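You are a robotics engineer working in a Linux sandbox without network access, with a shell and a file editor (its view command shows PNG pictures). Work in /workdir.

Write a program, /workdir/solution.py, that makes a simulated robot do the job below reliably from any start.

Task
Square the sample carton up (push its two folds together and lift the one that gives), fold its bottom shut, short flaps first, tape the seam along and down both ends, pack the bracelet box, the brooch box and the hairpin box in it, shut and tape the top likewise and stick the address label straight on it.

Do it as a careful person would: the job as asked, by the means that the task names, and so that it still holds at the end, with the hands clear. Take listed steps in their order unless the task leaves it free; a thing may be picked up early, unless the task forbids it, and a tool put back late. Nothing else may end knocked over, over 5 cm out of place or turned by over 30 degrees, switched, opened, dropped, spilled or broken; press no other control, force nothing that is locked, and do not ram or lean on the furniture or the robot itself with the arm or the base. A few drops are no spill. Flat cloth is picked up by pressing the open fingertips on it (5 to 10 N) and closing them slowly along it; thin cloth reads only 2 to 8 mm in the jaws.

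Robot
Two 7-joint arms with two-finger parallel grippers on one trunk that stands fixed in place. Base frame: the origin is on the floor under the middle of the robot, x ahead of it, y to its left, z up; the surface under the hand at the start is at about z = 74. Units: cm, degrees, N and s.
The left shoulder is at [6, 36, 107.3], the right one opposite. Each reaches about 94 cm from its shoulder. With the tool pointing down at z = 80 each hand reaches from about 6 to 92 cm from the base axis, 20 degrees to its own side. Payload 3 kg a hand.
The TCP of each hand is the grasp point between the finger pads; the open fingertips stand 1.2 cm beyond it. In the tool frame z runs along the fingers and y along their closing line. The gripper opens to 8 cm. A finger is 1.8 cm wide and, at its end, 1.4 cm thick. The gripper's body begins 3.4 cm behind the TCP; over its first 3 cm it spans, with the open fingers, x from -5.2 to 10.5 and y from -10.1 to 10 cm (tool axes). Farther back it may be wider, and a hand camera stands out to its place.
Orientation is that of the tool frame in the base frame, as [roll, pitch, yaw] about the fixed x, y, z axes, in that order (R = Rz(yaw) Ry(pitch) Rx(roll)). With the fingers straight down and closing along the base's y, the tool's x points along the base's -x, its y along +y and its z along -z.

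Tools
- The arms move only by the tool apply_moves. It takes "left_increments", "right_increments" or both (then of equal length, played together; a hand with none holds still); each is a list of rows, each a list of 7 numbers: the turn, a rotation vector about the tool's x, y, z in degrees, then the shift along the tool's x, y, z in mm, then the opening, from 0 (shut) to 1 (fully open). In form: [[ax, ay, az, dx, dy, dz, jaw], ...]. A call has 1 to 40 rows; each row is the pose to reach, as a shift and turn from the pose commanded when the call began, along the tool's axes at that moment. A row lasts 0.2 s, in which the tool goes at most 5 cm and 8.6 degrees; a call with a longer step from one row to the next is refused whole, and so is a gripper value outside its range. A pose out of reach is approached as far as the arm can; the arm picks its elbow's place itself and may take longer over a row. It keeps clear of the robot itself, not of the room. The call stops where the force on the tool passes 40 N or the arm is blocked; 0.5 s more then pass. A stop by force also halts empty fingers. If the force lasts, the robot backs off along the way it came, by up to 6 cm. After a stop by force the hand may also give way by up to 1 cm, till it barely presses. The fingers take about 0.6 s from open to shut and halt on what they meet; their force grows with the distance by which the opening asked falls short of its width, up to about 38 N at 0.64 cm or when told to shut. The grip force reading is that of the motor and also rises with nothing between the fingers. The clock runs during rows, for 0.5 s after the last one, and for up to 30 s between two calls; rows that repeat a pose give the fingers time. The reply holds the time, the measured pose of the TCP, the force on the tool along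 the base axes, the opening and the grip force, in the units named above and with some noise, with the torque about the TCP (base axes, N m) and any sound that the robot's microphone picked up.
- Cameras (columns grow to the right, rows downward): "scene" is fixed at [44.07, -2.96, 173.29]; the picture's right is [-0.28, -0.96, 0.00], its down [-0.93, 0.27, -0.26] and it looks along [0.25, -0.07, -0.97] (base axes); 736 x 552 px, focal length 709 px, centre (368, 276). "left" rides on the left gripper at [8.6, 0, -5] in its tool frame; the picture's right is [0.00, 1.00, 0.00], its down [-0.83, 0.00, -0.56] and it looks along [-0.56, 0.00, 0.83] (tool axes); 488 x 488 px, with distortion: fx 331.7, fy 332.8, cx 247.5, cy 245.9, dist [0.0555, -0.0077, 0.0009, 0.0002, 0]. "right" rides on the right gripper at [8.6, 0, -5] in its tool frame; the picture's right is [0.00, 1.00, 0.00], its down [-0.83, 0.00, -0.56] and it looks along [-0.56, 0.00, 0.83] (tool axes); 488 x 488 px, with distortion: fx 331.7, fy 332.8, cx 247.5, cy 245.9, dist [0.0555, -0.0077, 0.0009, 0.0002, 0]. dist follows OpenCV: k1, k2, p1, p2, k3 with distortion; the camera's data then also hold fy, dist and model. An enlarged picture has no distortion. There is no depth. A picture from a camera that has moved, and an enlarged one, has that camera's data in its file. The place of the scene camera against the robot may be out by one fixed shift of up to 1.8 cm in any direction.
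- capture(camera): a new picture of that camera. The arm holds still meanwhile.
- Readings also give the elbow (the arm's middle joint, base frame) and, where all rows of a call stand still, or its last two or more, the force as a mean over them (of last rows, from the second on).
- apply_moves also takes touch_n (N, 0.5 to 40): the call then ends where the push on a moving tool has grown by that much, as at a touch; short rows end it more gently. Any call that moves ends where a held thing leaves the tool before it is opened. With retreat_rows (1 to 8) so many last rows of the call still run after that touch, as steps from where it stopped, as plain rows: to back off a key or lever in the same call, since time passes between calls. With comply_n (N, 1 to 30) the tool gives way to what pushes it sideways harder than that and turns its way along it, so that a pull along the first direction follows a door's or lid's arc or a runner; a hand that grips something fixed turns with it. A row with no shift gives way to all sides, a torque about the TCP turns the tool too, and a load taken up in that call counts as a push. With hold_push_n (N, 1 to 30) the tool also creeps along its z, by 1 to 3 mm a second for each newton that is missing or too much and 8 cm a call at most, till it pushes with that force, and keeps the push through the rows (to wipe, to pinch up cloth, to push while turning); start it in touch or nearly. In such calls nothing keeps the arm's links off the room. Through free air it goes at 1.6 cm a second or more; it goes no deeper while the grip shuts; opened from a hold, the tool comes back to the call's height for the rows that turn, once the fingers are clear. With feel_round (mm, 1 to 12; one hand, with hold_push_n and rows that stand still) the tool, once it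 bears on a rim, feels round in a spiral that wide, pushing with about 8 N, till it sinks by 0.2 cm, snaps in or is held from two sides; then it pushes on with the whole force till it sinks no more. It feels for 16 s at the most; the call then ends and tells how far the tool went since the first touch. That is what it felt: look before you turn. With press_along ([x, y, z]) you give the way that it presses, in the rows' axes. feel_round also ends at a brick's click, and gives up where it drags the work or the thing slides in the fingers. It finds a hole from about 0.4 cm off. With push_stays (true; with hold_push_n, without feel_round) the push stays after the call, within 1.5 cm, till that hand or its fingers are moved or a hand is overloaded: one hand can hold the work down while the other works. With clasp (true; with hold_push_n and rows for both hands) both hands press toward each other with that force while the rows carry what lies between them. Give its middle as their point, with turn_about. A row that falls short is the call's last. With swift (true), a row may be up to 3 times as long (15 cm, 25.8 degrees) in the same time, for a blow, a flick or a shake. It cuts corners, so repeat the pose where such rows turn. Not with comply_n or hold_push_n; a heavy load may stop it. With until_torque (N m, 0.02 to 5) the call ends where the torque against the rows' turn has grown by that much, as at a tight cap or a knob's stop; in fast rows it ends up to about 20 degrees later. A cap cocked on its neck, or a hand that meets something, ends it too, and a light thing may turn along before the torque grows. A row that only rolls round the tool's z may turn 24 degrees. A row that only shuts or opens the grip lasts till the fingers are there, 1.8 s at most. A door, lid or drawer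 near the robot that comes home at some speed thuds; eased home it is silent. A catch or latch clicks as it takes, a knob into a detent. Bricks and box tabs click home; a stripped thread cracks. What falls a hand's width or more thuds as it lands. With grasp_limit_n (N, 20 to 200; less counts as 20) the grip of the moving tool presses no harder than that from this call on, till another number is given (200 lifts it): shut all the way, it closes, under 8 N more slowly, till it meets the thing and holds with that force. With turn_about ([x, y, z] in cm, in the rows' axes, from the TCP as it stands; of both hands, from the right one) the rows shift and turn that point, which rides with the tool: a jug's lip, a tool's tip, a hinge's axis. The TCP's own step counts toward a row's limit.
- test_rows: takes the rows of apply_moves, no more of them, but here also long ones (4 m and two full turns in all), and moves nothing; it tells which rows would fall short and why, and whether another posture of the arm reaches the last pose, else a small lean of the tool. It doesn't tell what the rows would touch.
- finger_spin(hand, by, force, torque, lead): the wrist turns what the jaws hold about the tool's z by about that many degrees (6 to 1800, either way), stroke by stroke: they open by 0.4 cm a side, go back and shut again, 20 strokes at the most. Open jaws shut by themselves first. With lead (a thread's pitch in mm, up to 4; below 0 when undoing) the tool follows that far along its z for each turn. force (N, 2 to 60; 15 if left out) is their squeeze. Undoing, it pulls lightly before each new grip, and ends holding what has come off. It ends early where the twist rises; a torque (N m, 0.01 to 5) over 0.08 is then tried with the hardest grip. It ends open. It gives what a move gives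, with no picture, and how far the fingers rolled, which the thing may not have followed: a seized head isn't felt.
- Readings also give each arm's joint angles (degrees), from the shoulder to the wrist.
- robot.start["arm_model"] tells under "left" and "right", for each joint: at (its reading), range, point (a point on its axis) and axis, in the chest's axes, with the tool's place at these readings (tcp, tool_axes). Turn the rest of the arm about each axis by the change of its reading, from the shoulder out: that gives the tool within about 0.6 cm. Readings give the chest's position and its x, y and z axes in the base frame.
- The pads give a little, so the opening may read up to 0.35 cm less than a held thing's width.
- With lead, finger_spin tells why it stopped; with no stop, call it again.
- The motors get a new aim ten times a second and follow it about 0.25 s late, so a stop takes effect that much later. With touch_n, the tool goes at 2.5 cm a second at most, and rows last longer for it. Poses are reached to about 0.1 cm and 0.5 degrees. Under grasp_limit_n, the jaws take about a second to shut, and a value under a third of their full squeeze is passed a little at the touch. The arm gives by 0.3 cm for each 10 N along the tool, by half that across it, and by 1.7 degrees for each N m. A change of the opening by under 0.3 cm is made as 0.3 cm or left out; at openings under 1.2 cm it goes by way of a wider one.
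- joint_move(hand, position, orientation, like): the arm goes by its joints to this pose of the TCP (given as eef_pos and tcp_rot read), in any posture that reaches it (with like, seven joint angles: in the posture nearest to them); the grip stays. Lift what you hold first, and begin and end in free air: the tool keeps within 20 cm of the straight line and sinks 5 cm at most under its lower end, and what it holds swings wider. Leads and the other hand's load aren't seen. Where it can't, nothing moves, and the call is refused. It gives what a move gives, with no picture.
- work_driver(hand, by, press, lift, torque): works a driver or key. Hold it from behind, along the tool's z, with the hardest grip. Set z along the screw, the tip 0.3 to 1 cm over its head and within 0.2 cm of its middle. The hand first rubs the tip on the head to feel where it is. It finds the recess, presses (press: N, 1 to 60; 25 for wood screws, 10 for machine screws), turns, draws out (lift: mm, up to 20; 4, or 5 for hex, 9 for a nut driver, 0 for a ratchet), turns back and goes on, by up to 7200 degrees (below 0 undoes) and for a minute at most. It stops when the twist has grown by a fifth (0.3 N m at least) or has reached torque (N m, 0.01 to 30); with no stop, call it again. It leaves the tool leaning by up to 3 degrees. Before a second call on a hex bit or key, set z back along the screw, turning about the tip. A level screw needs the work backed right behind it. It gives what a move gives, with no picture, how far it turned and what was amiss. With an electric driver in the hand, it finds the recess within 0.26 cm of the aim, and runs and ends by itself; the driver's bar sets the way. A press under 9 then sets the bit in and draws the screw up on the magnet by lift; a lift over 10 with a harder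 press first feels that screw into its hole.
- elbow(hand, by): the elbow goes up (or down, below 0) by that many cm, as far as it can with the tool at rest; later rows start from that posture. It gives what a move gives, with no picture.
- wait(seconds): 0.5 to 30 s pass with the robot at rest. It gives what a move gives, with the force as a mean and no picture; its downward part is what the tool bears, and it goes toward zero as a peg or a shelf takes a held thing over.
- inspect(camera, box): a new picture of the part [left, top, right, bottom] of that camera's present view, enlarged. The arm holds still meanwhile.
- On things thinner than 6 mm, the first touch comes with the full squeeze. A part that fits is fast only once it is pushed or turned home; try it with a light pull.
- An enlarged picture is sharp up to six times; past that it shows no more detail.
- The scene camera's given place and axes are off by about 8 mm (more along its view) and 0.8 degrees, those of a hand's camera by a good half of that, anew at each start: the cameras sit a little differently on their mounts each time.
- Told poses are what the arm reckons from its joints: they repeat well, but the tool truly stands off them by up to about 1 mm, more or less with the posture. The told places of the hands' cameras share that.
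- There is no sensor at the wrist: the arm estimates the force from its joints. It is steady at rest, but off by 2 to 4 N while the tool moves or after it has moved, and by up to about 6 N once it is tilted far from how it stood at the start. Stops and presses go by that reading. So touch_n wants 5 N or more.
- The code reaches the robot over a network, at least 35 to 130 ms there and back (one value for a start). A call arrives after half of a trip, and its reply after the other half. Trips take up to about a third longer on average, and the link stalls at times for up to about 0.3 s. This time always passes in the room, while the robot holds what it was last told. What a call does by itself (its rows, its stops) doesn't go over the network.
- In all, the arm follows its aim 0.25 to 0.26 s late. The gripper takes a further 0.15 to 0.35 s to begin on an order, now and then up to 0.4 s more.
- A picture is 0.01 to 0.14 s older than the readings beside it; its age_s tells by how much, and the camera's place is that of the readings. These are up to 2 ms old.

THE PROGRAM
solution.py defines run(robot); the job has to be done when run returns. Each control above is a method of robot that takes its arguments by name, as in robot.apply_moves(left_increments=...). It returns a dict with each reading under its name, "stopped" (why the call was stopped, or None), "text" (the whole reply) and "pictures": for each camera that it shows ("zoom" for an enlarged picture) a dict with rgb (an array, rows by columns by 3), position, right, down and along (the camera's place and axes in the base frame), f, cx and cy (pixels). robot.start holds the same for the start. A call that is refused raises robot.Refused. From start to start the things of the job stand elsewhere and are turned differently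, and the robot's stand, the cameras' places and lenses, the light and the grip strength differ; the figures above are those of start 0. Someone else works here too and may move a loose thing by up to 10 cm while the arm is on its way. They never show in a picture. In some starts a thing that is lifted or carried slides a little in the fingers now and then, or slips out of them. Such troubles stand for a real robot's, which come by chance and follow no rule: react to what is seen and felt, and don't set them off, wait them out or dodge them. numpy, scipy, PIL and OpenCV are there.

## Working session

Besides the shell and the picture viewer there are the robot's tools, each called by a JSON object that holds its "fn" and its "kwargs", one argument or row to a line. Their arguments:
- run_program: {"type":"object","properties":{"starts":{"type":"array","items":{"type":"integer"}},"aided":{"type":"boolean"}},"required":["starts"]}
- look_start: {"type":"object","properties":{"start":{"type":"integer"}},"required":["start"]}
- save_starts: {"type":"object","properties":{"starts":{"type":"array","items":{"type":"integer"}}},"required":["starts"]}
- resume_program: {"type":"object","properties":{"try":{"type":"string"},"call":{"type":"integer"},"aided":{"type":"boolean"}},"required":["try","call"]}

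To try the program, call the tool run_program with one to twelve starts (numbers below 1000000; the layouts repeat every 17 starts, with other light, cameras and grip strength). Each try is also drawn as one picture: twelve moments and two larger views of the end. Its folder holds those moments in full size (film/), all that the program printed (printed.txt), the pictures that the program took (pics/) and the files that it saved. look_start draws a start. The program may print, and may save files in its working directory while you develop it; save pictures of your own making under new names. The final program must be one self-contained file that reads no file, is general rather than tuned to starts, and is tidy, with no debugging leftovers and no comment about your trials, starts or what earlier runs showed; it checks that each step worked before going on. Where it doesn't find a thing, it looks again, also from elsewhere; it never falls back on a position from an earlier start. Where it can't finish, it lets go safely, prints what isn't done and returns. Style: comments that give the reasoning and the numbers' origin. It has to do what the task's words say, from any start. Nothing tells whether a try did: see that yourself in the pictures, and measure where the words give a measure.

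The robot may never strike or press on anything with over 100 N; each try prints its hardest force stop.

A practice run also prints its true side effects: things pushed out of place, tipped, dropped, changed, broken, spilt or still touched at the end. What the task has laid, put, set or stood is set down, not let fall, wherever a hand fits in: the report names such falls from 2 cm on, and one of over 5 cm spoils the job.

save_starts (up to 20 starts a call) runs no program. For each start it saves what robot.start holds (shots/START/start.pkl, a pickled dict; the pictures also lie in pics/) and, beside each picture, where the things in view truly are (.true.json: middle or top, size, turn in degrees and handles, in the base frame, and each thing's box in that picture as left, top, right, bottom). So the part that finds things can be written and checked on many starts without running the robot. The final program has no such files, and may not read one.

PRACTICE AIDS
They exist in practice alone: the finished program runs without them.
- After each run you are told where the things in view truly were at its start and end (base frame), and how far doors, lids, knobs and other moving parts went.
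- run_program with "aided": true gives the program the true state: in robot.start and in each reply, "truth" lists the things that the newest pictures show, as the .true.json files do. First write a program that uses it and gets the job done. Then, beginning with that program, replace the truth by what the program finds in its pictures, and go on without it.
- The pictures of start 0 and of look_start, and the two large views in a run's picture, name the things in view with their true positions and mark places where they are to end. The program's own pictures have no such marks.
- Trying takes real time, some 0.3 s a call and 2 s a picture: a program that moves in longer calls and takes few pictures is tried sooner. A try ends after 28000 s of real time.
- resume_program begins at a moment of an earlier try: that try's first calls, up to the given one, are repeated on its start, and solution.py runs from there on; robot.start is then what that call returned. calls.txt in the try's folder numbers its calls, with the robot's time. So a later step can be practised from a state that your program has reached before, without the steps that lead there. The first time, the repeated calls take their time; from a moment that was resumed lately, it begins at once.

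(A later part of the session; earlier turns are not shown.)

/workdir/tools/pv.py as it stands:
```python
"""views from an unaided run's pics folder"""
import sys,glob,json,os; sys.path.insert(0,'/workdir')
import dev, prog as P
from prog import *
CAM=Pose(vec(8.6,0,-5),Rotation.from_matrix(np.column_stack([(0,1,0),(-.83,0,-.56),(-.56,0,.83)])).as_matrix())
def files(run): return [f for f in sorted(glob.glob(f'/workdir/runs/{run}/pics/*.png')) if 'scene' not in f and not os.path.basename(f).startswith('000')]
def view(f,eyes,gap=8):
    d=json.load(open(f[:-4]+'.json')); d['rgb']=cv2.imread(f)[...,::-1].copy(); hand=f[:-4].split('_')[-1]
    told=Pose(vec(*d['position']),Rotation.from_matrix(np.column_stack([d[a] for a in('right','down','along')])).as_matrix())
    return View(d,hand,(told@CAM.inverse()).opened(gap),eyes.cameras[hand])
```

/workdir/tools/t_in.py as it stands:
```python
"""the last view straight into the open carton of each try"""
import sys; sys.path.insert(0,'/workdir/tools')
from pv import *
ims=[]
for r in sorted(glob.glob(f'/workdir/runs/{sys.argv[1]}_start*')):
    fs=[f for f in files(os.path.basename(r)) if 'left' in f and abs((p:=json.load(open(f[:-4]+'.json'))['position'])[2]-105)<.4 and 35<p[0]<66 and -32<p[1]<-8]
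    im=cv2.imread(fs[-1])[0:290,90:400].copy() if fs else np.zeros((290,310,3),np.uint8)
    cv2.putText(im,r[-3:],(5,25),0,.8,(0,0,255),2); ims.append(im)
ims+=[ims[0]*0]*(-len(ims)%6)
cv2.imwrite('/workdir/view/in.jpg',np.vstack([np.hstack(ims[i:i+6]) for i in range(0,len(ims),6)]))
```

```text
truly, at the end (base frame, cm): sample carton middle [59.0, -17.5, 79.0], turned -59.0 degrees; address label middle [56.1, -19.8, 84.0], turned -150.0 degrees; sample carton right top flap middle [56.2, -28.1, 83.1], turned to 94.3 degrees (shut 90.0, open 0.0); sample carton back top flap middle [49.4, -24.0, 83.8], turned to 90.3 degrees (shut 90.0, open 0.0); sample carton right wall middle [58.3, -31.3, 79.0], turned to 87.4 degrees (shut 90.0, open 0.0); sample carton back wall middle [46.1, -25.9, 79.0], turned to 92.6 degrees (shut 90.0, open 0.0); sample carton front top flap middle [55.7, -19.4, 83.8], turned to 90.4 degrees (shut 90.0, open 0.0); sample carton left top flap middle [48.9, -15.3, 83.1], turned to 95.0 degrees (shut 90.0, open 0.0); sample carton left wall middle [46.8, -12.1, 79.0], turned to 87.4 degrees (shut 90.0, open 0.0); blue tape gun middle [65.3, -66.0, 76.9], turned -21.0 degrees
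truly, parts that move: sample carton back bottom flap turns from 90 (shut) to 0 (open) degrees: 0 at the start, -6.7 to 90.6 on the way, 90 at the end; sample carton front bottom flap turns from 90 (shut) to 0 (open) degrees: 0 at the start, -0.6 to 90.5 on the way, 90 at the end; sample carton left bottom flap turns from 90 (shut) to 0 (open) degrees: 0 at the start, 0 to 146.3 on the way, 89.7 at the end; sample carton right bottom flap turns from 90 (shut) to 0 (open) degrees: -0 at the start, -0 to 160.3 on the way, 89.9 at the end; sample carton back wall turns from 90 (shut) to 0 (open) degrees: 178 at the start, 72.7 to 178 on the way, 92.6 at the end; sample carton left wall turns from 90 (shut) to 0 (open) degrees: 2 at the start, 2 to 107.3 on the way, 87.4 at the end; sample carton back top flap turns from 90 (shut) to 0 (open) degrees: 0 at the start, -150.1 to 90.5 on the way, 90.3 at the end; sample carton left top flap turns from 90 (shut) to 0 (open) degrees: 0 at the start, -1.1 to 156.3 on the way, 95 at the end
The carton is packed, taped and labelled.

start 221: the program ran to its end; ended at 1108 s after 476 calls; force stops 0; side effects: none; picture: runs/140_start221/film.png
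truly, at the start (base frame, cm): sample carton middle [64.8, -18.4, 74.2], turned -82.0 degrees; bracelet box middle [69.3, 1.3, 75.6], turned -71.0 degrees; sample carton inside top [60.6, -19.0, 81.8], turned -82.0 degrees; brooch box middle [57.4, 5.8, 75.8], turned -169.0 degrees; hairpin box middle [51.8, 20.2, 75.5], turned 26.0 degrees; address label middle [73.2, 19.3, 81.5], turned -100.0 degrees; sample carton back bottom flap middle [58.3, -34.4, 75.1], turned to 0.0 degrees (shut 90.0, open 0.0); sample carton front bottom flap middle [56.2, -19.6, 74.2], turned to 0.0 degrees (shut 90.0, open 0.0); sample carton left bottom flap middle [56.1, -16.1, 74.8], turned to 0.0 degrees (shut 90.0, open 0.0); sample carton back wall middle [66.8, -33.2, 75.1], turned to 178.0 degrees (shut 90.0, open 0.0); sample carton left wall middle [64.3, -14.9, 74.8], turned to 2.0 degrees (shut 90.0, open 0.0); label feeder middle [75.7, 18.8, 77.7], turned -100.0 degrees; sample carton right bottom flap middle [59.2, -37.9, 74.4], turned to -0.0 degrees (shut 90.0, open 0.0); sample carton right wall middle [67.3, -36.7, 74.4], turned to 2.0 degrees (shut 90.0, open 0.0); sample carton back top flap middle [75.4, -32.1, 75.1], turned to 0.0 degrees (shut 90.0, open 0.0); sample carton front top flap middle [73.3, -17.2, 74.2], turned to 0.0 degrees (shut 90.0, open 0.0)
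truly, at the end (base frame, cm): sample carton middle [61.2, -8.5, 79.0], turned -58.0 degrees; address label middle [58.2, -10.6, 84.0], turned -149.0 degrees; sample carton right top flap middle [58.6, -19.2, 83.1], turned to 95.2 degrees (shut 90.0, open 0.0); sample carton back top flap middle [51.8, -15.2, 83.8], turned to 90.4 degrees (shut 90.0, open 0.0); sample carton right wall middle [60.8, -22.3, 79.0], turned to 87.4 degrees (shut 90.0, open 0.0); blue tape gun middle [66.8, -51.6, 76.9], turned -23.0 degrees; sample carton back wall middle [48.5, -17.2, 79.0], turned to 92.6 degrees (shut 90.0, open 0.0); sample carton front top flap middle [58.0, -10.5, 83.8], turned to 90.4 degrees (shut 90.0, open 0.0)
truly, parts that move: sample carton back bottom flap turns from 90 (shut) to 0 (open) degrees: 0 at the start, -7.1 to 90.7 on the way, 90 at the end; sample carton front bottom flap turns from 90 (shut) to 0 (open) degrees: 0 at the start, -0.2 to 90.6 on the way, 90 at the end; sample carton left bottom flap turns from 90 (shut) to 0 (open) degrees: 0 at the start, 0 to 142.7 on the way, 89.7 at the end; sample carton back wall turns from 90 (shut) to 0 (open) degrees: 178 at the start, 72.5 to 178 on the way, 92.6 at the end; sample carton left wall turns from 90 (shut) to 0 (open) degrees: 2 at the start, 2 to 107.5 on the way, 87.4 at the end; sample carton right bottom flap turns from 90 (shut) to 0 (open) degrees: -0 at the start, -0 to 166.9 on the way, 89.7 at the end; sample carton right wall turns from 90 (shut) to 0 (open) degrees: 2 at the start, 2 to 107.5 on the way, 87.4 at the end; sample carton back top flap turns from 90 (shut) to 0 (open) degrees: 0 at the start, -148.5 to 90.5 on the way, 90.4 at the end
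Setback: stopped in row 15 (right hand): the held thing left the tool; the commanded pose is now the measured one
The carton is packed, taped and labelled.

start 222: the program ran to its end; ended at 1028 s after 454 calls; force stops 0; side effects: none; picture: runs/140_start222/film.png
truly, at the start (base frame, cm): bracelet box middle [63.6, -7.4, 75.6], turned 43.0 degrees; sample carton inside top [56.8, -27.4, 81.8], turned -172.0 degrees; brooch box middle [49.9, 20.5, 75.8], turned -126.0 degrees; hairpin box middle [48.9, 7.1, 75.5], turned 39.0 degrees; address label middle [79.3, 2.9, 81.5], turned -65.0 degrees; sample carton front top flap middle [58.5, -40.1, 74.2], turned to 0.0 degrees (shut 90.0, open 0.0); sample carton left top flap middle [61.9, -39.3, 74.8], turned to 0.0 degrees (shut 90.0, open 0.0); sample carton left wall middle [60.8, -31.1, 74.8], turned to 2.0 degrees (shut 90.0, open 0.0); sample carton back top flap middle [43.7, -42.1, 75.1], turned to 0.0 degrees (shut 90.0, open 0.0); sample carton back wall middle [42.5, -33.6, 75.1], turned to 178.0 degrees (shut 90.0, open 0.0); sample carton left bottom flap middle [59.7, -22.9, 74.8], turned to 0.0 degrees (shut 90.0, open 0.0); sample carton front bottom flap middle [56.2, -23.0, 74.2], turned to 0.0 degrees (shut 90.0, open 0.0); sample carton right top flap middle [40.1, -42.2, 74.4], turned to -0.0 degrees (shut 90.0, open 0.0); sample carton right wall middle [39.0, -34.1, 74.4], turned to 2.0 degrees (shut 90.0, open 0.0); sample carton back bottom flap middle [41.3, -25.0, 75.1], turned to 0.0 degrees (shut 90.0, open 0.0); sample carton right bottom flap middle [37.9, -25.9, 74.4], turned to -0.0 degrees (shut 90.0, open 0.0)
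truly, at the end (base frame, cm): sample carton middle [58.9, -19.3, 79.0], turned -59.0 degrees; address label middle [55.8, -21.9, 84.0], turned -149.0 degrees; sample carton right top flap middle [56.1, -29.9, 83.1], turned to 95.1 degrees (shut 90.0, open 0.0); sample carton back top flap middle [49.3, -25.7, 83.8], turned to 90.4 degrees (shut 90.0, open 0.0); sample carton back wall middle [46.0, -27.7, 79.0], turned to 92.6 degrees (shut 90.0, open 0.0); sample carton right wall middle [58.2, -33.1, 79.0], turned to 87.4 degrees (shut 90.0, open 0.0); sample carton front top flap middle [55.6, -21.2, 83.8], turned to 90.4 degrees (shut 90.0, open 0.0); sample carton left top flap middle [48.8, -17.1, 83.1], turned to 95.4 degrees (shut 90.0, open 0.0); blue tape gun middle [64.0, -63.3, 76.9], turned -9.0 degrees; sample carton left wall middle [46.8, -13.9, 79.0], turned to 87.4 degrees (shut 90.0, open 0.0)
truly, parts that move: sample carton front top flap turns from 90 (shut) to 0 (open) degrees: 0 at the start, -138.3 to 90.5 on the way, 90.4 at the end; sample carton left top flap turns from 90 (shut) to 0 (open) degrees: 0 at the start, -1 to 156.6 on the way, 95.4 at the end; sample carton left wall turns from 90 (shut) to 0 (open) degrees: 2 at the start, 2 to 107.3 on the way, 87.4 at the end; sample carton back top flap turns from 90 (shut) to 0 (open) degrees: 0 at the start, -149.7 to 90.5 on the way, 90.4 at the end; sample carton back wall turns from 90 (shut) to 0 (open) degrees: 178 at the start, 72.7 to 178 on the way, 92.6 at the end; sample carton left bottom flap turns from 90 (shut) to 0 (open) degrees: 0 at the start, 0 to 142.9 on the way, 89.7 at the end; sample carton front bottom flap turns from 90 (shut) to 0 (open) degrees: 0 at the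 start, -0.4 to 90.6 on the way, 90 at the end; sample carton right top flap turns from 90 (shut) to 0 (open) degrees: -0 at the start, -0 to 156.2 on the way, 95.1 at the end
The carton is packed, taped and labelled.

start 223: the program ran to its end; ended at 1009 s after 450 calls; force stops 0; side effects: none; picture: runs/140_start223/film.png
truly, at the start (base frame, cm): bracelet box middle [69.7, -5.2, 75.6], turned 139.0 degrees; sample carton inside top [70.3, -24.6, 81.8], turned -175.0 degrees; brooch box middle [55.0, -9.6, 75.8], turned 152.0 degrees; hairpin box middle [65.8, 8.3, 75.5], turned 34.0 degrees; address label middle [84.4, -2.2, 81.5], turned -84.0 degrees; sample carton back top flap middle [56.5, -38.7, 75.1], turned to 0.0 degrees (shut 90.0, open 0.0); sample carton right top flap middle [52.9, -38.6, 74.4], turned to -0.0 degrees (shut 90.0, open 0.0); sample carton back wall middle [55.8, -30.1, 75.1], turned to 178.0 degrees (shut 90.0, open 0.0); sample carton back bottom flap middle [55.0, -21.5, 75.1], turned to 0.0 degrees (shut 90.0, open 0.0); sample carton right bottom flap middle [51.6, -22.2, 74.4], turned to -0.0 degrees (shut 90.0, open 0.0); sample carton front top flap middle [71.4, -37.4, 74.2], turned to 0.0 degrees (shut 90.0, open 0.0); sample carton left top flap middle [74.9, -36.7, 74.8], turned to 0.0 degrees (shut 90.0, open 0.0); sample carton left wall middle [74.2, -28.5, 74.8], turned to 2.0 degrees (shut 90.0, open 0.0); sample carton front bottom flap middle [70.0, -20.2, 74.2], turned to 0.0 degrees (shut 90.0, open 0.0); sample carton left bottom flap middle [73.5, -20.3, 74.8], turned to 0.0 degrees (shut 90.0, open 0.0); blue tape gun middle [65.4, -68.9, 76.9], turned 15.0 degrees
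truly, at the end (base frame, cm): sample carton middle [54.8, -14.3, 79.0], turned -58.0 degrees; address label middle [51.5, -16.6, 84.0], turned -148.0 degrees; sample carton right top flap middle [52.3, -25.0, 83.1], turned to 95.3 degrees (shut 90.0, open 0.0); sample carton back top flap middle [45.4, -21.0, 83.8], turned to 90.4 degrees (shut 90.0, open 0.0); sample carton right wall middle [54.4, -28.2, 79.0], turned to 87.4 degrees (shut 90.0, open 0.0); sample carton back wall middle [42.1, -23.1, 79.0], turned to 92.6 degrees (shut 90.0, open 0.0); sample carton front top flap middle [51.6, -16.4, 83.8], turned to 90.4 degrees (shut 90.0, open 0.0); sample carton left top flap middle [44.7, -12.4, 83.1], turned to 95.1 degrees (shut 90.0, open 0.0); blue tape gun middle [65.5, -68.8, 76.9], turned 15.0 degrees
truly, parts that move: sample carton back top flap turns from 90 (shut) to 0 (open) degrees: 0 at the start, -148 to 90.5 on the way, 90.4 at the end; sample carton right top flap turns from 90 (shut) to 0 (open) degrees: -0 at the start, -0.1 to 156.3 on the way, 95.3 at the end; sample carton back wall turns from 90 (shut) to 0 (open) degrees: 178 at the start, 72.6 to 178 on the way, 92.6 at the end; sample carton back bottom flap turns from 90 (shut) to 0 (open) degrees: 0 at the start, -6.9 to 90.6 on the way, 90 at the end; sample carton right bottom flap turns from 90 (shut) to 0 (open) degrees: -0 at the start, -0 to 164.6 on the way, 89.9 at the end; sample carton front top flap turns from 90 (shut) to 0 (open) degrees: 0 at the start, -138.9 to 90.5 on the way, 90.4 at the end; sample carton left top flap turns from 90 (shut) to 0 (open) degrees: 0 at the start, -1 to 156.3 on the way, 95.1 at the end; sample carton left wall turns from 90 (shut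) to 0 (open) degrees: 2 at the start, 2 to 107.4 on the way, 87.4 at the end
The carton is packed, taped and labelled.

start 224: the program ran to its end; ended at 1105 s after 488 calls; force stops 0; side effects: none; picture: runs/140_start224/film.png
truly, at the start (base frame, cm): sample carton middle [72.8, -31.5, 74.2], turned -86.0 degrees; bracelet box middle [73.4, -12.2, 75.6], turned -14.0 degrees; sample carton inside top [68.6, -31.8, 81.8], turned -86.0 degrees; brooch box middle [63.6, -8.8, 75.8], turned 126.0 degrees; hairpin box middle [69.7, 8.7, 75.5], turned -90.0 degrees; address label middle [84.8, -0.9, 81.5], turned -92.0 degrees; label feeder middle [87.4, -1.0, 77.7], turned -92.0 degrees; sample carton front bottom flap middle [64.1, -32.1, 74.2], turned to 0.0 degrees (shut 90.0, open 0.0); sample carton left bottom flap middle [64.3, -28.5, 74.8], turned to 0.0 degrees (shut 90.0, open 0.0); sample carton back bottom flap middle [65.1, -47.0, 75.1], turned to 0.0 degrees (shut 90.0, open 0.0); sample carton left wall middle [72.5, -28.0, 74.8], turned to 2.0 degrees (shut 90.0, open 0.0); sample carton back wall middle [73.7, -46.5, 75.1], turned to 178.0 degrees (shut 90.0, open 0.0); sample carton left top flap middle [80.8, -27.5, 74.8], turned to 0.0 degrees (shut 90.0, open 0.0); sample carton front top flap middle [81.4, -31.0, 74.2], turned to 0.0 degrees (shut 90.0, open 0.0); sample carton back top flap middle [82.3, -45.9, 75.1], turned to 0.0 degrees (shut 90.0, open 0.0)
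truly, at the end (base frame, cm): sample carton middle [55.6, -14.3, 79.0], turned -59.0 degrees; address label middle [52.3, -16.5, 84.0], turned -149.0 degrees; sample carton right top flap middle [52.9, -25.0, 83.2], turned to 94.0 degrees (shut 90.0, open 0.0); sample carton back top flap middle [46.1, -20.9, 83.8], turned to 90.3 degrees (shut 90.0, open 0.0); sample carton right wall middle [55.0, -28.1, 79.0], turned to 87.4 degrees (shut 90.0, open 0.0); sample carton back wall middle [42.8, -22.9, 79.0], turned to 92.6 degrees (shut 90.0, open 0.0); sample carton front top flap middle [52.3, -16.3, 83.8], turned to 90.5 degrees (shut 90.0, open 0.0); sample carton left top flap middle [45.5, -12.2, 83.0], turned to 96.6 degrees (shut 90.0, open 0.0)
truly, parts that move: sample carton front bottom flap turns from 90 (shut) to 0 (open) degrees: 0 at the start, -0.4 to 90.4 on the way, 90 at the end; sample carton left bottom flap turns from 90 (shut) to 0 (open) degrees: 0 at the start, 0 to 144 on the way, 89.7 at the end; sample carton back bottom flap turns from 90 (shut) to 0 (open) degrees: 0 at the start, -6.6 to 90.5 on the way, 90 at the end; sample carton left wall turns from 90 (shut) to 0 (open) degrees: 2 at the start, 2 to 107.8 on the way, 87.4 at the end; sample carton back wall turns from 90 (shut) to 0 (open) degrees: 178 at the start, 72.2 to 178 on the way, 92.6 at the end; sample carton left top flap turns from 90 (shut) to 0 (open) degrees: 0 at the start, -1 to 158.1 on the way, 96.6 at the end; sample carton front top flap turns from 90 (shut) to 0 (open) degrees: 0 at the start, -140.8 to 90.5 on the way, 90.5 at the end; sample carton back top flap turns from 90 (shut) to 0 (open) degrees: 0 at the start, -148.5 to 90.4 on the way, 90.3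 at the end
The carton is packed, taped and labelled.

start 225: the program ran to its end; ended at 946 s after 411 calls; force stops 0; side effects: none; picture: runs/140_start225/film.png
truly, at the start (base frame, cm): sample carton middle [66.5, -14.0, 74.2], turned -93.0 degrees; bracelet box middle [68.0, 6.8, 75.6], turned 150.0 degrees; sample carton inside top [62.3, -13.8, 81.8], turned -93.0 degrees; brooch box middle [51.8, 11.8, 75.8], turned -61.0 degrees; hairpin box middle [51.0, 26.4, 75.5], turned 151.0 degrees; address label middle [78.5, 17.6, 81.5], turned -98.0 degrees; sample carton left bottom flap middle [58.5, -10.0, 74.8], turned to 0.0 degrees (shut 90.0, open 0.0); sample carton front bottom flap middle [57.9, -13.5, 74.2], turned to 0.0 degrees (shut 90.0, open 0.0); sample carton back bottom flap middle [57.1, -28.5, 75.1], turned to 0.0 degrees (shut 90.0, open 0.0); sample carton left wall middle [66.7, -10.5, 74.8], turned to 2.0 degrees (shut 90.0, open 0.0); sample carton back wall middle [65.7, -29.0, 75.1], turned to 178.0 degrees (shut 90.0, open 0.0); sample carton left top flap middle [75.0, -11.0, 74.8], turned to 0.0 degrees (shut 90.0, open 0.0); sample carton front top flap middle [75.2, -14.5, 74.2], turned to 0.0 degrees (shut 90.0, open 0.0); sample carton back top flap middle [74.3, -29.5, 75.1], turned to 0.0 degrees (shut 90.0, open 0.0); label feeder middle [81.0, 17.2, 77.7], turned -98.0 degrees
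truly, at the end (base frame, cm): sample carton middle [61.4, -6.0, 79.0], turned -60.0 degrees; address label middle [58.1, -8.0, 84.0], turned -150.0 degrees; sample carton right top flap middle [58.5, -16.6, 83.1], turned to 95.1 degrees (shut 90.0, open 0.0); blue tape gun middle [69.0, -51.0, 76.9], turned 14.0 degrees; sample carton back top flap middle [51.7, -12.4, 83.8], turned to 90.4 degrees (shut 90.0, open 0.0); sample carton right wall middle [60.5, -19.8, 79.0], turned to 87.4 degrees (shut 90.0, open 0.0); sample carton back wall middle [48.4, -14.3, 79.0], turned to 92.6 degrees (shut 90.0, open 0.0)
truly, parts that move: sample carton left bottom flap turns from 90 (shut) to 0 (open) degrees: 0 at the start, 0 to 141.3 on the way, 89.7 at the end; sample carton front bottom flap turns from 90 (shut) to 0 (open) degrees: 0 at the start, -0.3 to 90.6 on the way, 90 at the end; sample carton back bottom flap turns from 90 (shut) to 0 (open) degrees: 0 at the start, -7.4 to 90.6 on the way, 90 at the end; sample carton left wall turns from 90 (shut) to 0 (open) degrees: 2 at the start, 2 to 107.3 on the way, 87.4 at the end; sample carton back wall turns from 90 (shut) to 0 (open) degrees: 178 at the start, 72.7 to 178 on the way, 92.6 at the end; sample carton left top flap turns from 90 (shut) to 0 (open) degrees: 0 at the start, -0.9 to 155.2 on the way, 94.3 at the end; sample carton front top flap turns from 90 (shut) to 0 (open) degrees: 0 at the start, -138.5 to 90.5 on the way, 90.4 at the end; sample carton back top flap turns from 90 (shut) to 0 (open) degrees: 0 at the start, -150.7 to 90.5 on the way, 90.4 at the end
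The carton is packed, taped and labelled.

start 226: the program ran to its end; ended at 1002 s after 449 calls; force stops 0; side effects: none; picture: runs/140_start226/film.png
truly, at the start (base frame, cm): sample carton middle [62.5, -17.8, 74.2], turned -71.0 degrees; bracelet box middle [71.6, 7.7, 75.6], turned -147.0 degrees; sample carton inside top [58.5, -19.2, 81.8], turned -71.0 degrees; brooch box middle [57.3, 6.3, 75.8], turned -18.0 degrees; hairpin box middle [60.4, 27.7, 75.5], turned -96.0 degrees; address label middle [82.8, 13.3, 81.5], turned -93.0 degrees; sample carton front bottom flap middle [54.3, -20.7, 74.2], turned to 0.0 degrees (shut 90.0, open 0.0); sample carton left bottom flap middle [53.5, -17.2, 74.8], turned to 0.0 degrees (shut 90.0, open 0.0); sample carton back bottom flap middle [59.3, -34.8, 75.1], turned to 0.0 degrees (shut 90.0, open 0.0); sample carton left wall middle [61.3, -14.5, 74.8], turned to 2.0 degrees (shut 90.0, open 0.0); sample carton back wall middle [67.4, -32.0, 75.1], turned to 178.0 degrees (shut 90.0, open 0.0); sample carton left top flap middle [69.1, -11.8, 74.8], turned to 0.0 degrees (shut 90.0, open 0.0); sample carton front top flap middle [70.6, -15.0, 74.2], turned to 0.0 degrees (shut 90.0, open 0.0); sample carton back top flap middle [75.6, -29.1, 75.1], turned to 0.0 degrees (shut 90.0, open 0.0); blue tape gun middle [65.3, -52.8, 76.9], turned -8.0 degrees
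truly, at the end (base frame, cm): sample carton middle [61.0, -9.0, 79.0], turned -58.0 degrees; address label middle [57.7, -11.1, 84.0], turned -148.0 degrees; sample carton right top flap middle [58.5, -19.7, 83.0], turned to 96.1 degrees (shut 90.0, open 0.0); sample carton back top flap middle [51.6, -15.7, 83.8], turned to 90.4 degrees (shut 90.0, open 0.0); blue tape gun middle [65.5, -52.7, 76.9], turned -8.0 degrees; sample carton right wall middle [60.6, -22.9, 79.0], turned to 87.4 degrees (shut 90.0, open 0.0); sample carton back wall middle [48.3, -17.7, 79.0], turned to 92.6 degrees (shut 90.0, open 0.0); sample carton front top flap middle [57.8, -11.0, 83.8], turned to 90.4 degrees (shut 90.0, open 0.0)
truly, parts that move: sample carton front bottom flap turns from 90 (shut) to 0 (open) degrees: 0 at the start, -0.6 to 90.5 on the way, 90 at the end; sample carton left bottom flap turns from 90 (shut) to 0 (open) degrees: 0 at the start, 0 to 142.5 on the way, 89.7 at the end; sample carton back bottom flap turns from 90 (shut) to 0 (open) degrees: 0 at the start, -6.9 to 90.6 on the way, 90 at the end; sample carton left wall turns from 90 (shut) to 0 (open) degrees: 2 at the start, 2 to 107.5 on the way, 87.4 at the end; sample carton back wall turns from 90 (shut) to 0 (open) degrees: 178 at the start, 72.6 to 178 on the way, 92.6 at the end; sample carton left top flap turns from 90 (shut) to 0 (open) degrees: 0 at the start, -1 to 155 on the way, 94.8 at the end; sample carton front top flap turns from 90 (shut) to 0 (open) degrees: 0 at the start, -139.3 to 90.5 on the way, 90.4 at the end; sample carton back top flap turns from 90 (shut) to 0 (open) degrees: 0 at the start, -150.1 to 90.5 on the way, 90.4 at the end
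The carton is packed, taped and labelled.

start 227: the program ran to its end; ended at 991 s after 441 calls; force stops 0; side effects: none; picture: runs/140_start227/film.png
truly, at the start (base frame, cm): sample carton middle [71.0, -31.8, 74.2], turned -111.0 degrees; bracelet box middle [60.3, -10.1, 75.6], turned -139.0 degrees; sample carton inside top [67.1, -30.3, 81.8], turned -111.0 degrees; brooch box middle [48.7, -9.7, 75.8], turned -76.0 degrees; hairpin box middle [56.6, 13.1, 75.5], turned -44.0 degrees; address label middle [85.1, -2.9, 81.5], turned -95.0 degrees; sample carton back bottom flap middle [57.5, -42.6, 75.1], turned to 0.0 degrees (shut 90.0, open 0.0); sample carton right bottom flap middle [56.6, -46.0, 74.4], turned to -0.0 degrees (shut 90.0, open 0.0); sample carton front bottom flap middle [63.0, -28.7, 74.2], turned to 0.0 degrees (shut 90.0, open 0.0); sample carton left bottom flap middle [64.6, -25.5, 74.8], turned to 0.0 degrees (shut 90.0, open 0.0); sample carton back wall middle [65.5, -45.8, 75.1], turned to 178.0 degrees (shut 90.0, open 0.0); sample carton right wall middle [64.2, -49.0, 74.4], turned to 2.0 degrees (shut 90.0, open 0.0); sample carton left wall middle [72.3, -28.5, 74.8], turned to 2.0 degrees (shut 90.0, open 0.0); sample carton back top flap middle [73.6, -48.9, 75.1], turned to 0.0 degrees (shut 90.0, open 0.0); sample carton right top flap middle [71.9, -52.0, 74.4], turned to -0.0 degrees (shut 90.0, open 0.0); sample carton front top flap middle [79.1, -35.0, 74.2], turned to 0.0 degrees (shut 90.0, open 0.0)
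truly, at the end (base frame, cm): sample carton middle [54.7, -12.2, 79.0], turned -59.0 degrees; address label middle [51.7, -14.5, 84.0], turned -149.0 degrees; sample carton right top flap middle [52.1, -22.8, 83.1], turned to 94.8 degrees (shut 90.0, open 0.0); sample carton back top flap middle [45.2, -18.7, 83.8], turned to 90.3 degrees (shut 90.0, open 0.0); sample carton right wall middle [54.2, -26.0, 79.0], turned to 87.4 degrees (shut 90.0, open 0.0); sample carton back wall middle [42.0, -20.7, 79.0], turned to 92.6 degrees (shut 90.0, open 0.0); sample carton front top flap middle [51.5, -14.2, 83.8], turned to 90.4 degrees (shut 90.0, open 0.0); sample carton left top flap middle [44.6, -10.1, 83.2], turned to 93.9 degrees (shut 90.0, open 0.0)
truly, parts that move: sample carton back bottom flap turns from 90 (shut) to 0 (open) degrees: 0 at the start, -6.8 to 90.6 on the way, 90 at the end; sample carton right bottom flap turns from 90 (shut) to 0 (open) degrees: -0 at the start, -0 to 163.5 on the way, 89.7 at the end; sample carton front bottom flap turns from 90 (shut) to 0 (open) degrees: 0 at the start, -0.5 to 90.6 on the way, 90 at the end; sample carton left bottom flap turns from 90 (shut) to 0 (open) degrees: 0 at the start, 0 to 142.5 on the way, 89.7 at the end; sample carton back wall turns from 90 (shut) to 0 (open) degrees: 178 at the start, 72.4 to 178 on the way, 92.6 at the end; sample carton right wall turns from 90 (shut) to 0 (open) degrees: 2 at the start, 2 to 107.6 on the way, 87.4 at the end; sample carton left wall turns from 90 (shut) to 0 (open) degrees: 2 at the start, 2 to 107.6 on the way, 87.4 at the end; sample carton back top flap turns from 90 (shut) to 0 (open) degrees: 0 at the start, -147.7 to 90.5 on the way, 90.3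 at the end
The carton is packed, taped and labelled.

start 228: the program ran to its end; ended at 992 s after 424 calls; force stops 0; side effects: none; picture: runs/140_start228/film.png
truly, at the start (base frame, cm): bracelet box middle [76.1, 2.2, 75.6], turned -4.0 degrees; sample carton inside top [72.1, -25.5, 81.8], turned -102.0 degrees; brooch box middle [81.3, 18.9, 75.8], turned 95.0 degrees; hairpin box middle [53.8, -6.1, 75.5], turned -114.0 degrees; address label middle [89.1, 1.3, 81.5], turned -115.0 degrees; sample carton back bottom flap middle [64.5, -39.2, 75.1], turned to 0.0 degrees (shut 90.0, open 0.0); sample carton back wall middle [72.9, -41.1, 75.1], turned to 178.0 degrees (shut 90.0, open 0.0); sample carton front bottom flap middle [67.7, -24.6, 74.2], turned to 0.0 degrees (shut 90.0, open 0.0); sample carton left bottom flap middle [68.9, -21.2, 74.8], turned to 0.0 degrees (shut 90.0, open 0.0); blue tape gun middle [73.5, -59.7, 76.9], turned 5.0 degrees; sample carton back top flap middle [81.4, -42.9, 75.1], turned to 0.0 degrees (shut 90.0, open 0.0); sample carton left wall middle [76.9, -23.0, 74.8], turned to 2.0 degrees (shut 90.0, open 0.0)
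truly, at the end (base frame, cm): sample carton middle [60.8, -10.5, 79.0], turned -59.0 degrees; address label middle [57.9, -12.7, 84.0], turned -149.0 degrees; sample carton right top flap middle [58.1, -21.1, 83.1], turned to 94.5 degrees (shut 90.0, open 0.0); sample carton back top flap middle [51.3, -17.0, 83.8], turned to 90.3 degrees (shut 90.0, open 0.0); sample carton right wall middle [60.3, -24.3, 79.0], turned to 87.4 degrees (shut 90.0, open 0.0); sample carton back wall middle [48.0, -19.0, 79.0], turned to 92.6 degrees (shut 90.0, open 0.0); sample carton front top flap middle [57.6, -12.4, 83.8], turned to 90.4 degrees (shut 90.0, open 0.0); sample carton back bottom flap middle [51.3, -17.0, 74.2], turned to 90.0 degrees (shut 90.0, open 0.0); sample carton left top flap middle [50.7, -8.4, 83.1], turned to 94.4 degrees (shut 90.0, open 0.0)
truly, parts that move: sample carton back bottom flap turns from 90 (shut) to 0 (open) degrees: 0 at the start, -6.5 to 90.5 on the way, 90 at the end; sample carton back wall turns from 90 (shut) to 0 (open) degrees: 178 at the start, 73.3 to 178 on the way, 92.6 at the end; sample carton front bottom flap turns from 90 (shut) to 0 (open) degrees: 0 at the start, -0.6 to 90.4 on the way, 90 at the end; sample carton left bottom flap turns from 90 (shut) to 0 (open) degrees: 0 at the start, 0 to 145.5 on the way, 89.7 at the end; sample carton back top flap turns from 90 (shut) to 0 (open) degrees: 0 at the start, -149.1 to 90.5 on the way, 90.3 at the end; sample carton left wall turns from 90 (shut) to 0 (open) degrees: 2 at the start, 2 to 106.7 on the way, 87.4 at the end; sample carton right bottom flap turns from 90 (shut) to 0 (open) degrees: -0 at the start, -0.1 to 158.8 on the way, 89.9 at the end; sample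 carton right wall turns from 90 (shut) to 0 (open) degrees: 2 at the start, 2 to 106.7 on the way, 87.4 at the end
The carton is packed, taped and labelled.
```

```bash
cd /workdir; python3 tools/t_end.py 140; python3 tools/t_in.py 140; python3 tools/t_held.py 140 | cut -c1-150; cat tools/t_end.py
```

```text
brooch 140_start216 294_left.png held [-0.1   0.19 -2.07] e0.67 carton moved 0.03 -0.08 -0.7 lands 0.4 -2.3
brooch 140_start218 330_left.png held [-0.07  0.17 -3.22] e0.56 carton moved -0.07 -0.07 -0.1 lands 0.7 -2.3
brooch 140_start219 286_left.png held [-0.14  0.21 -3.02] e0.60 carton moved -0.07 -0.13 0.0 lands 0.6 -2.1
brooch 140_start220 293_left.png held [-0.09  0.16 -2.17] e0.62 carton moved -0.03 -0.07 -0.2 lands 0.7 -2.3
brooch 140_start221 287_left.png held [-0.09  0.17 -2.22] e0.61 carton moved -0.02 -0.03 -0.0 lands 0.5 -2.3
brooch 140_start222 309_left.png held [-0.05  0.21 -2.06] e0.63 carton moved -0.03 0.07 -0.2 lands 0.6 -2.4
brooch 140_start223 304_left.png held [-0.15  0.46  2.47] e0.63 carton moved 0.11 -0.10 -0.3 lands 0.5 -2.3
brooch 140_start224 343_left.png held [-0.05  0.23 -1.74] e0.65 carton moved -0.07 -0.08 -0.3 lands 0.7 -2.2
brooch 140_start225 282_left.png held [-0.05  0.24 -1.22] e0.68 carton moved 0.00 0.05 -0.4 lands 0.5 -2.2
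brooch 140_start226 322_left.png held [-0.05  0.15 -1.5 ] e0.67 carton moved 0.07 -0.05 -0.0 lands 0.5 -2.2
brooch 140_start227 294_left.png held [-0.09  0.26 -0.05] e0.62 carton moved -0.02 -0.07 -0.2 lands 0.5 -2.2
brooch 140_start228 298_left.png held [-0.08  0.18 -1.65] e0.68 carton moved 0.04 -0.15 -0.0 lands 0.6 -2.3
hairpin 140_start216 316_left.png held [ 0.01  0.14 -0.46] e0.67 carton moved -0.30 0.00 -0.0 lands 0.1 3.0
hairpin 140_start218 351_left.png held [-0.01  0.22 -4.37] e0.72 carton moved -0.14 0.21 0.0 lands -0.2 2.9
hairpin 140_start219 307_left.png held [ 0.    0.19 -0.15] e0.70 carton moved -0.34 0.05 -0.1 lands -0.1 3.0
hairpin 140_start220 314_left.png held [-0.56  1.49 12.86] e0.46 carton moved -0.33 0.15 -0.1 lands -0.0 2.9
hairpin 140_start221 308_left.png held [-0.02  0.16  0.32] e0.60 carton moved -0.22 0.11 -0.5 lands 0.2 3.0
hairpin 140_start222 329_left.png held [-0.    0.15 -1.16] e0.71 carton moved -0.26 0.17 0.3 lands -0.0 2.9
hairpin 140_start223 324_left.png held [ 0.02  0.1  -1.21] e0.70 carton moved -0.17 0.16 0.4 lands -0.0 2.9
hairpin 140_start224 364_left.png held [-0.03  0.11 -1.36] e0.68 carton moved -0.28 0.14 -0.1 lands 0.1 3.0
hairpin 140_start225 303_left.png held [-0.05  0.25  0.58] e0.64 carton moved -0.16 0.24 0.1 lands 0.1 2.9
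hairpin 140_start226 343_left.png held [-0.11  0.16 -0.98] e0.73 carton moved -0.23 0.13 0.4 lands -0.1 3.0
hairpin 140_start227 316_left.png held [-0.48  2.03 13.44] e0.42 carton moved -0.33 0.06 -0.0 lands 0.1 3.0
hairpin 140_start228 319_left.png held [-0.04  0.18 -0.98] e0.74 carton moved -0.27 0.17 0.4 lands -0.0 2.9
"""montage of a batch's end moments and of the last hand-camera views"""
import glob,sys,cv2,numpy as np
ends,last=[],[]
for r in sorted(glob.glob(f'/workdir/runs/{sys.argv[1]}_start*')):
    im=cv2.imread(sorted(glob.glob(r+'/film/11_*.png'))[0])[:,50:-50]
    im=cv2.resize(im,(470,348),interpolation=cv2.INTER_AREA); cv2.putText(im,r[-3:],(5,30),0,.8,(0,0,255),2); ends.append(im)
    two=[cv2.resize(cv2.imread(f)[90:400,100:400],(310,320)) for f in sorted(glob.glob(r+'/pics/*.png'))[-2:]]
    im=np.hstack(two); cv2.putText(im,r[-3:],(5,25),0,.8,(0,0,255),2); last.append(im)
def grid(ims,n):
    ims=ims+[ims[0]*0]*(-len(ims)%n)
    return np.vstack([np.hstack(ims[i:i+n]) for i in range(0,len(ims),n)])
cv2.imwrite('/workdir/view/end.jpg',grid(ends,4)); cv2.imwrite('/workdir/view/last.jpg',grid(last,3))
```

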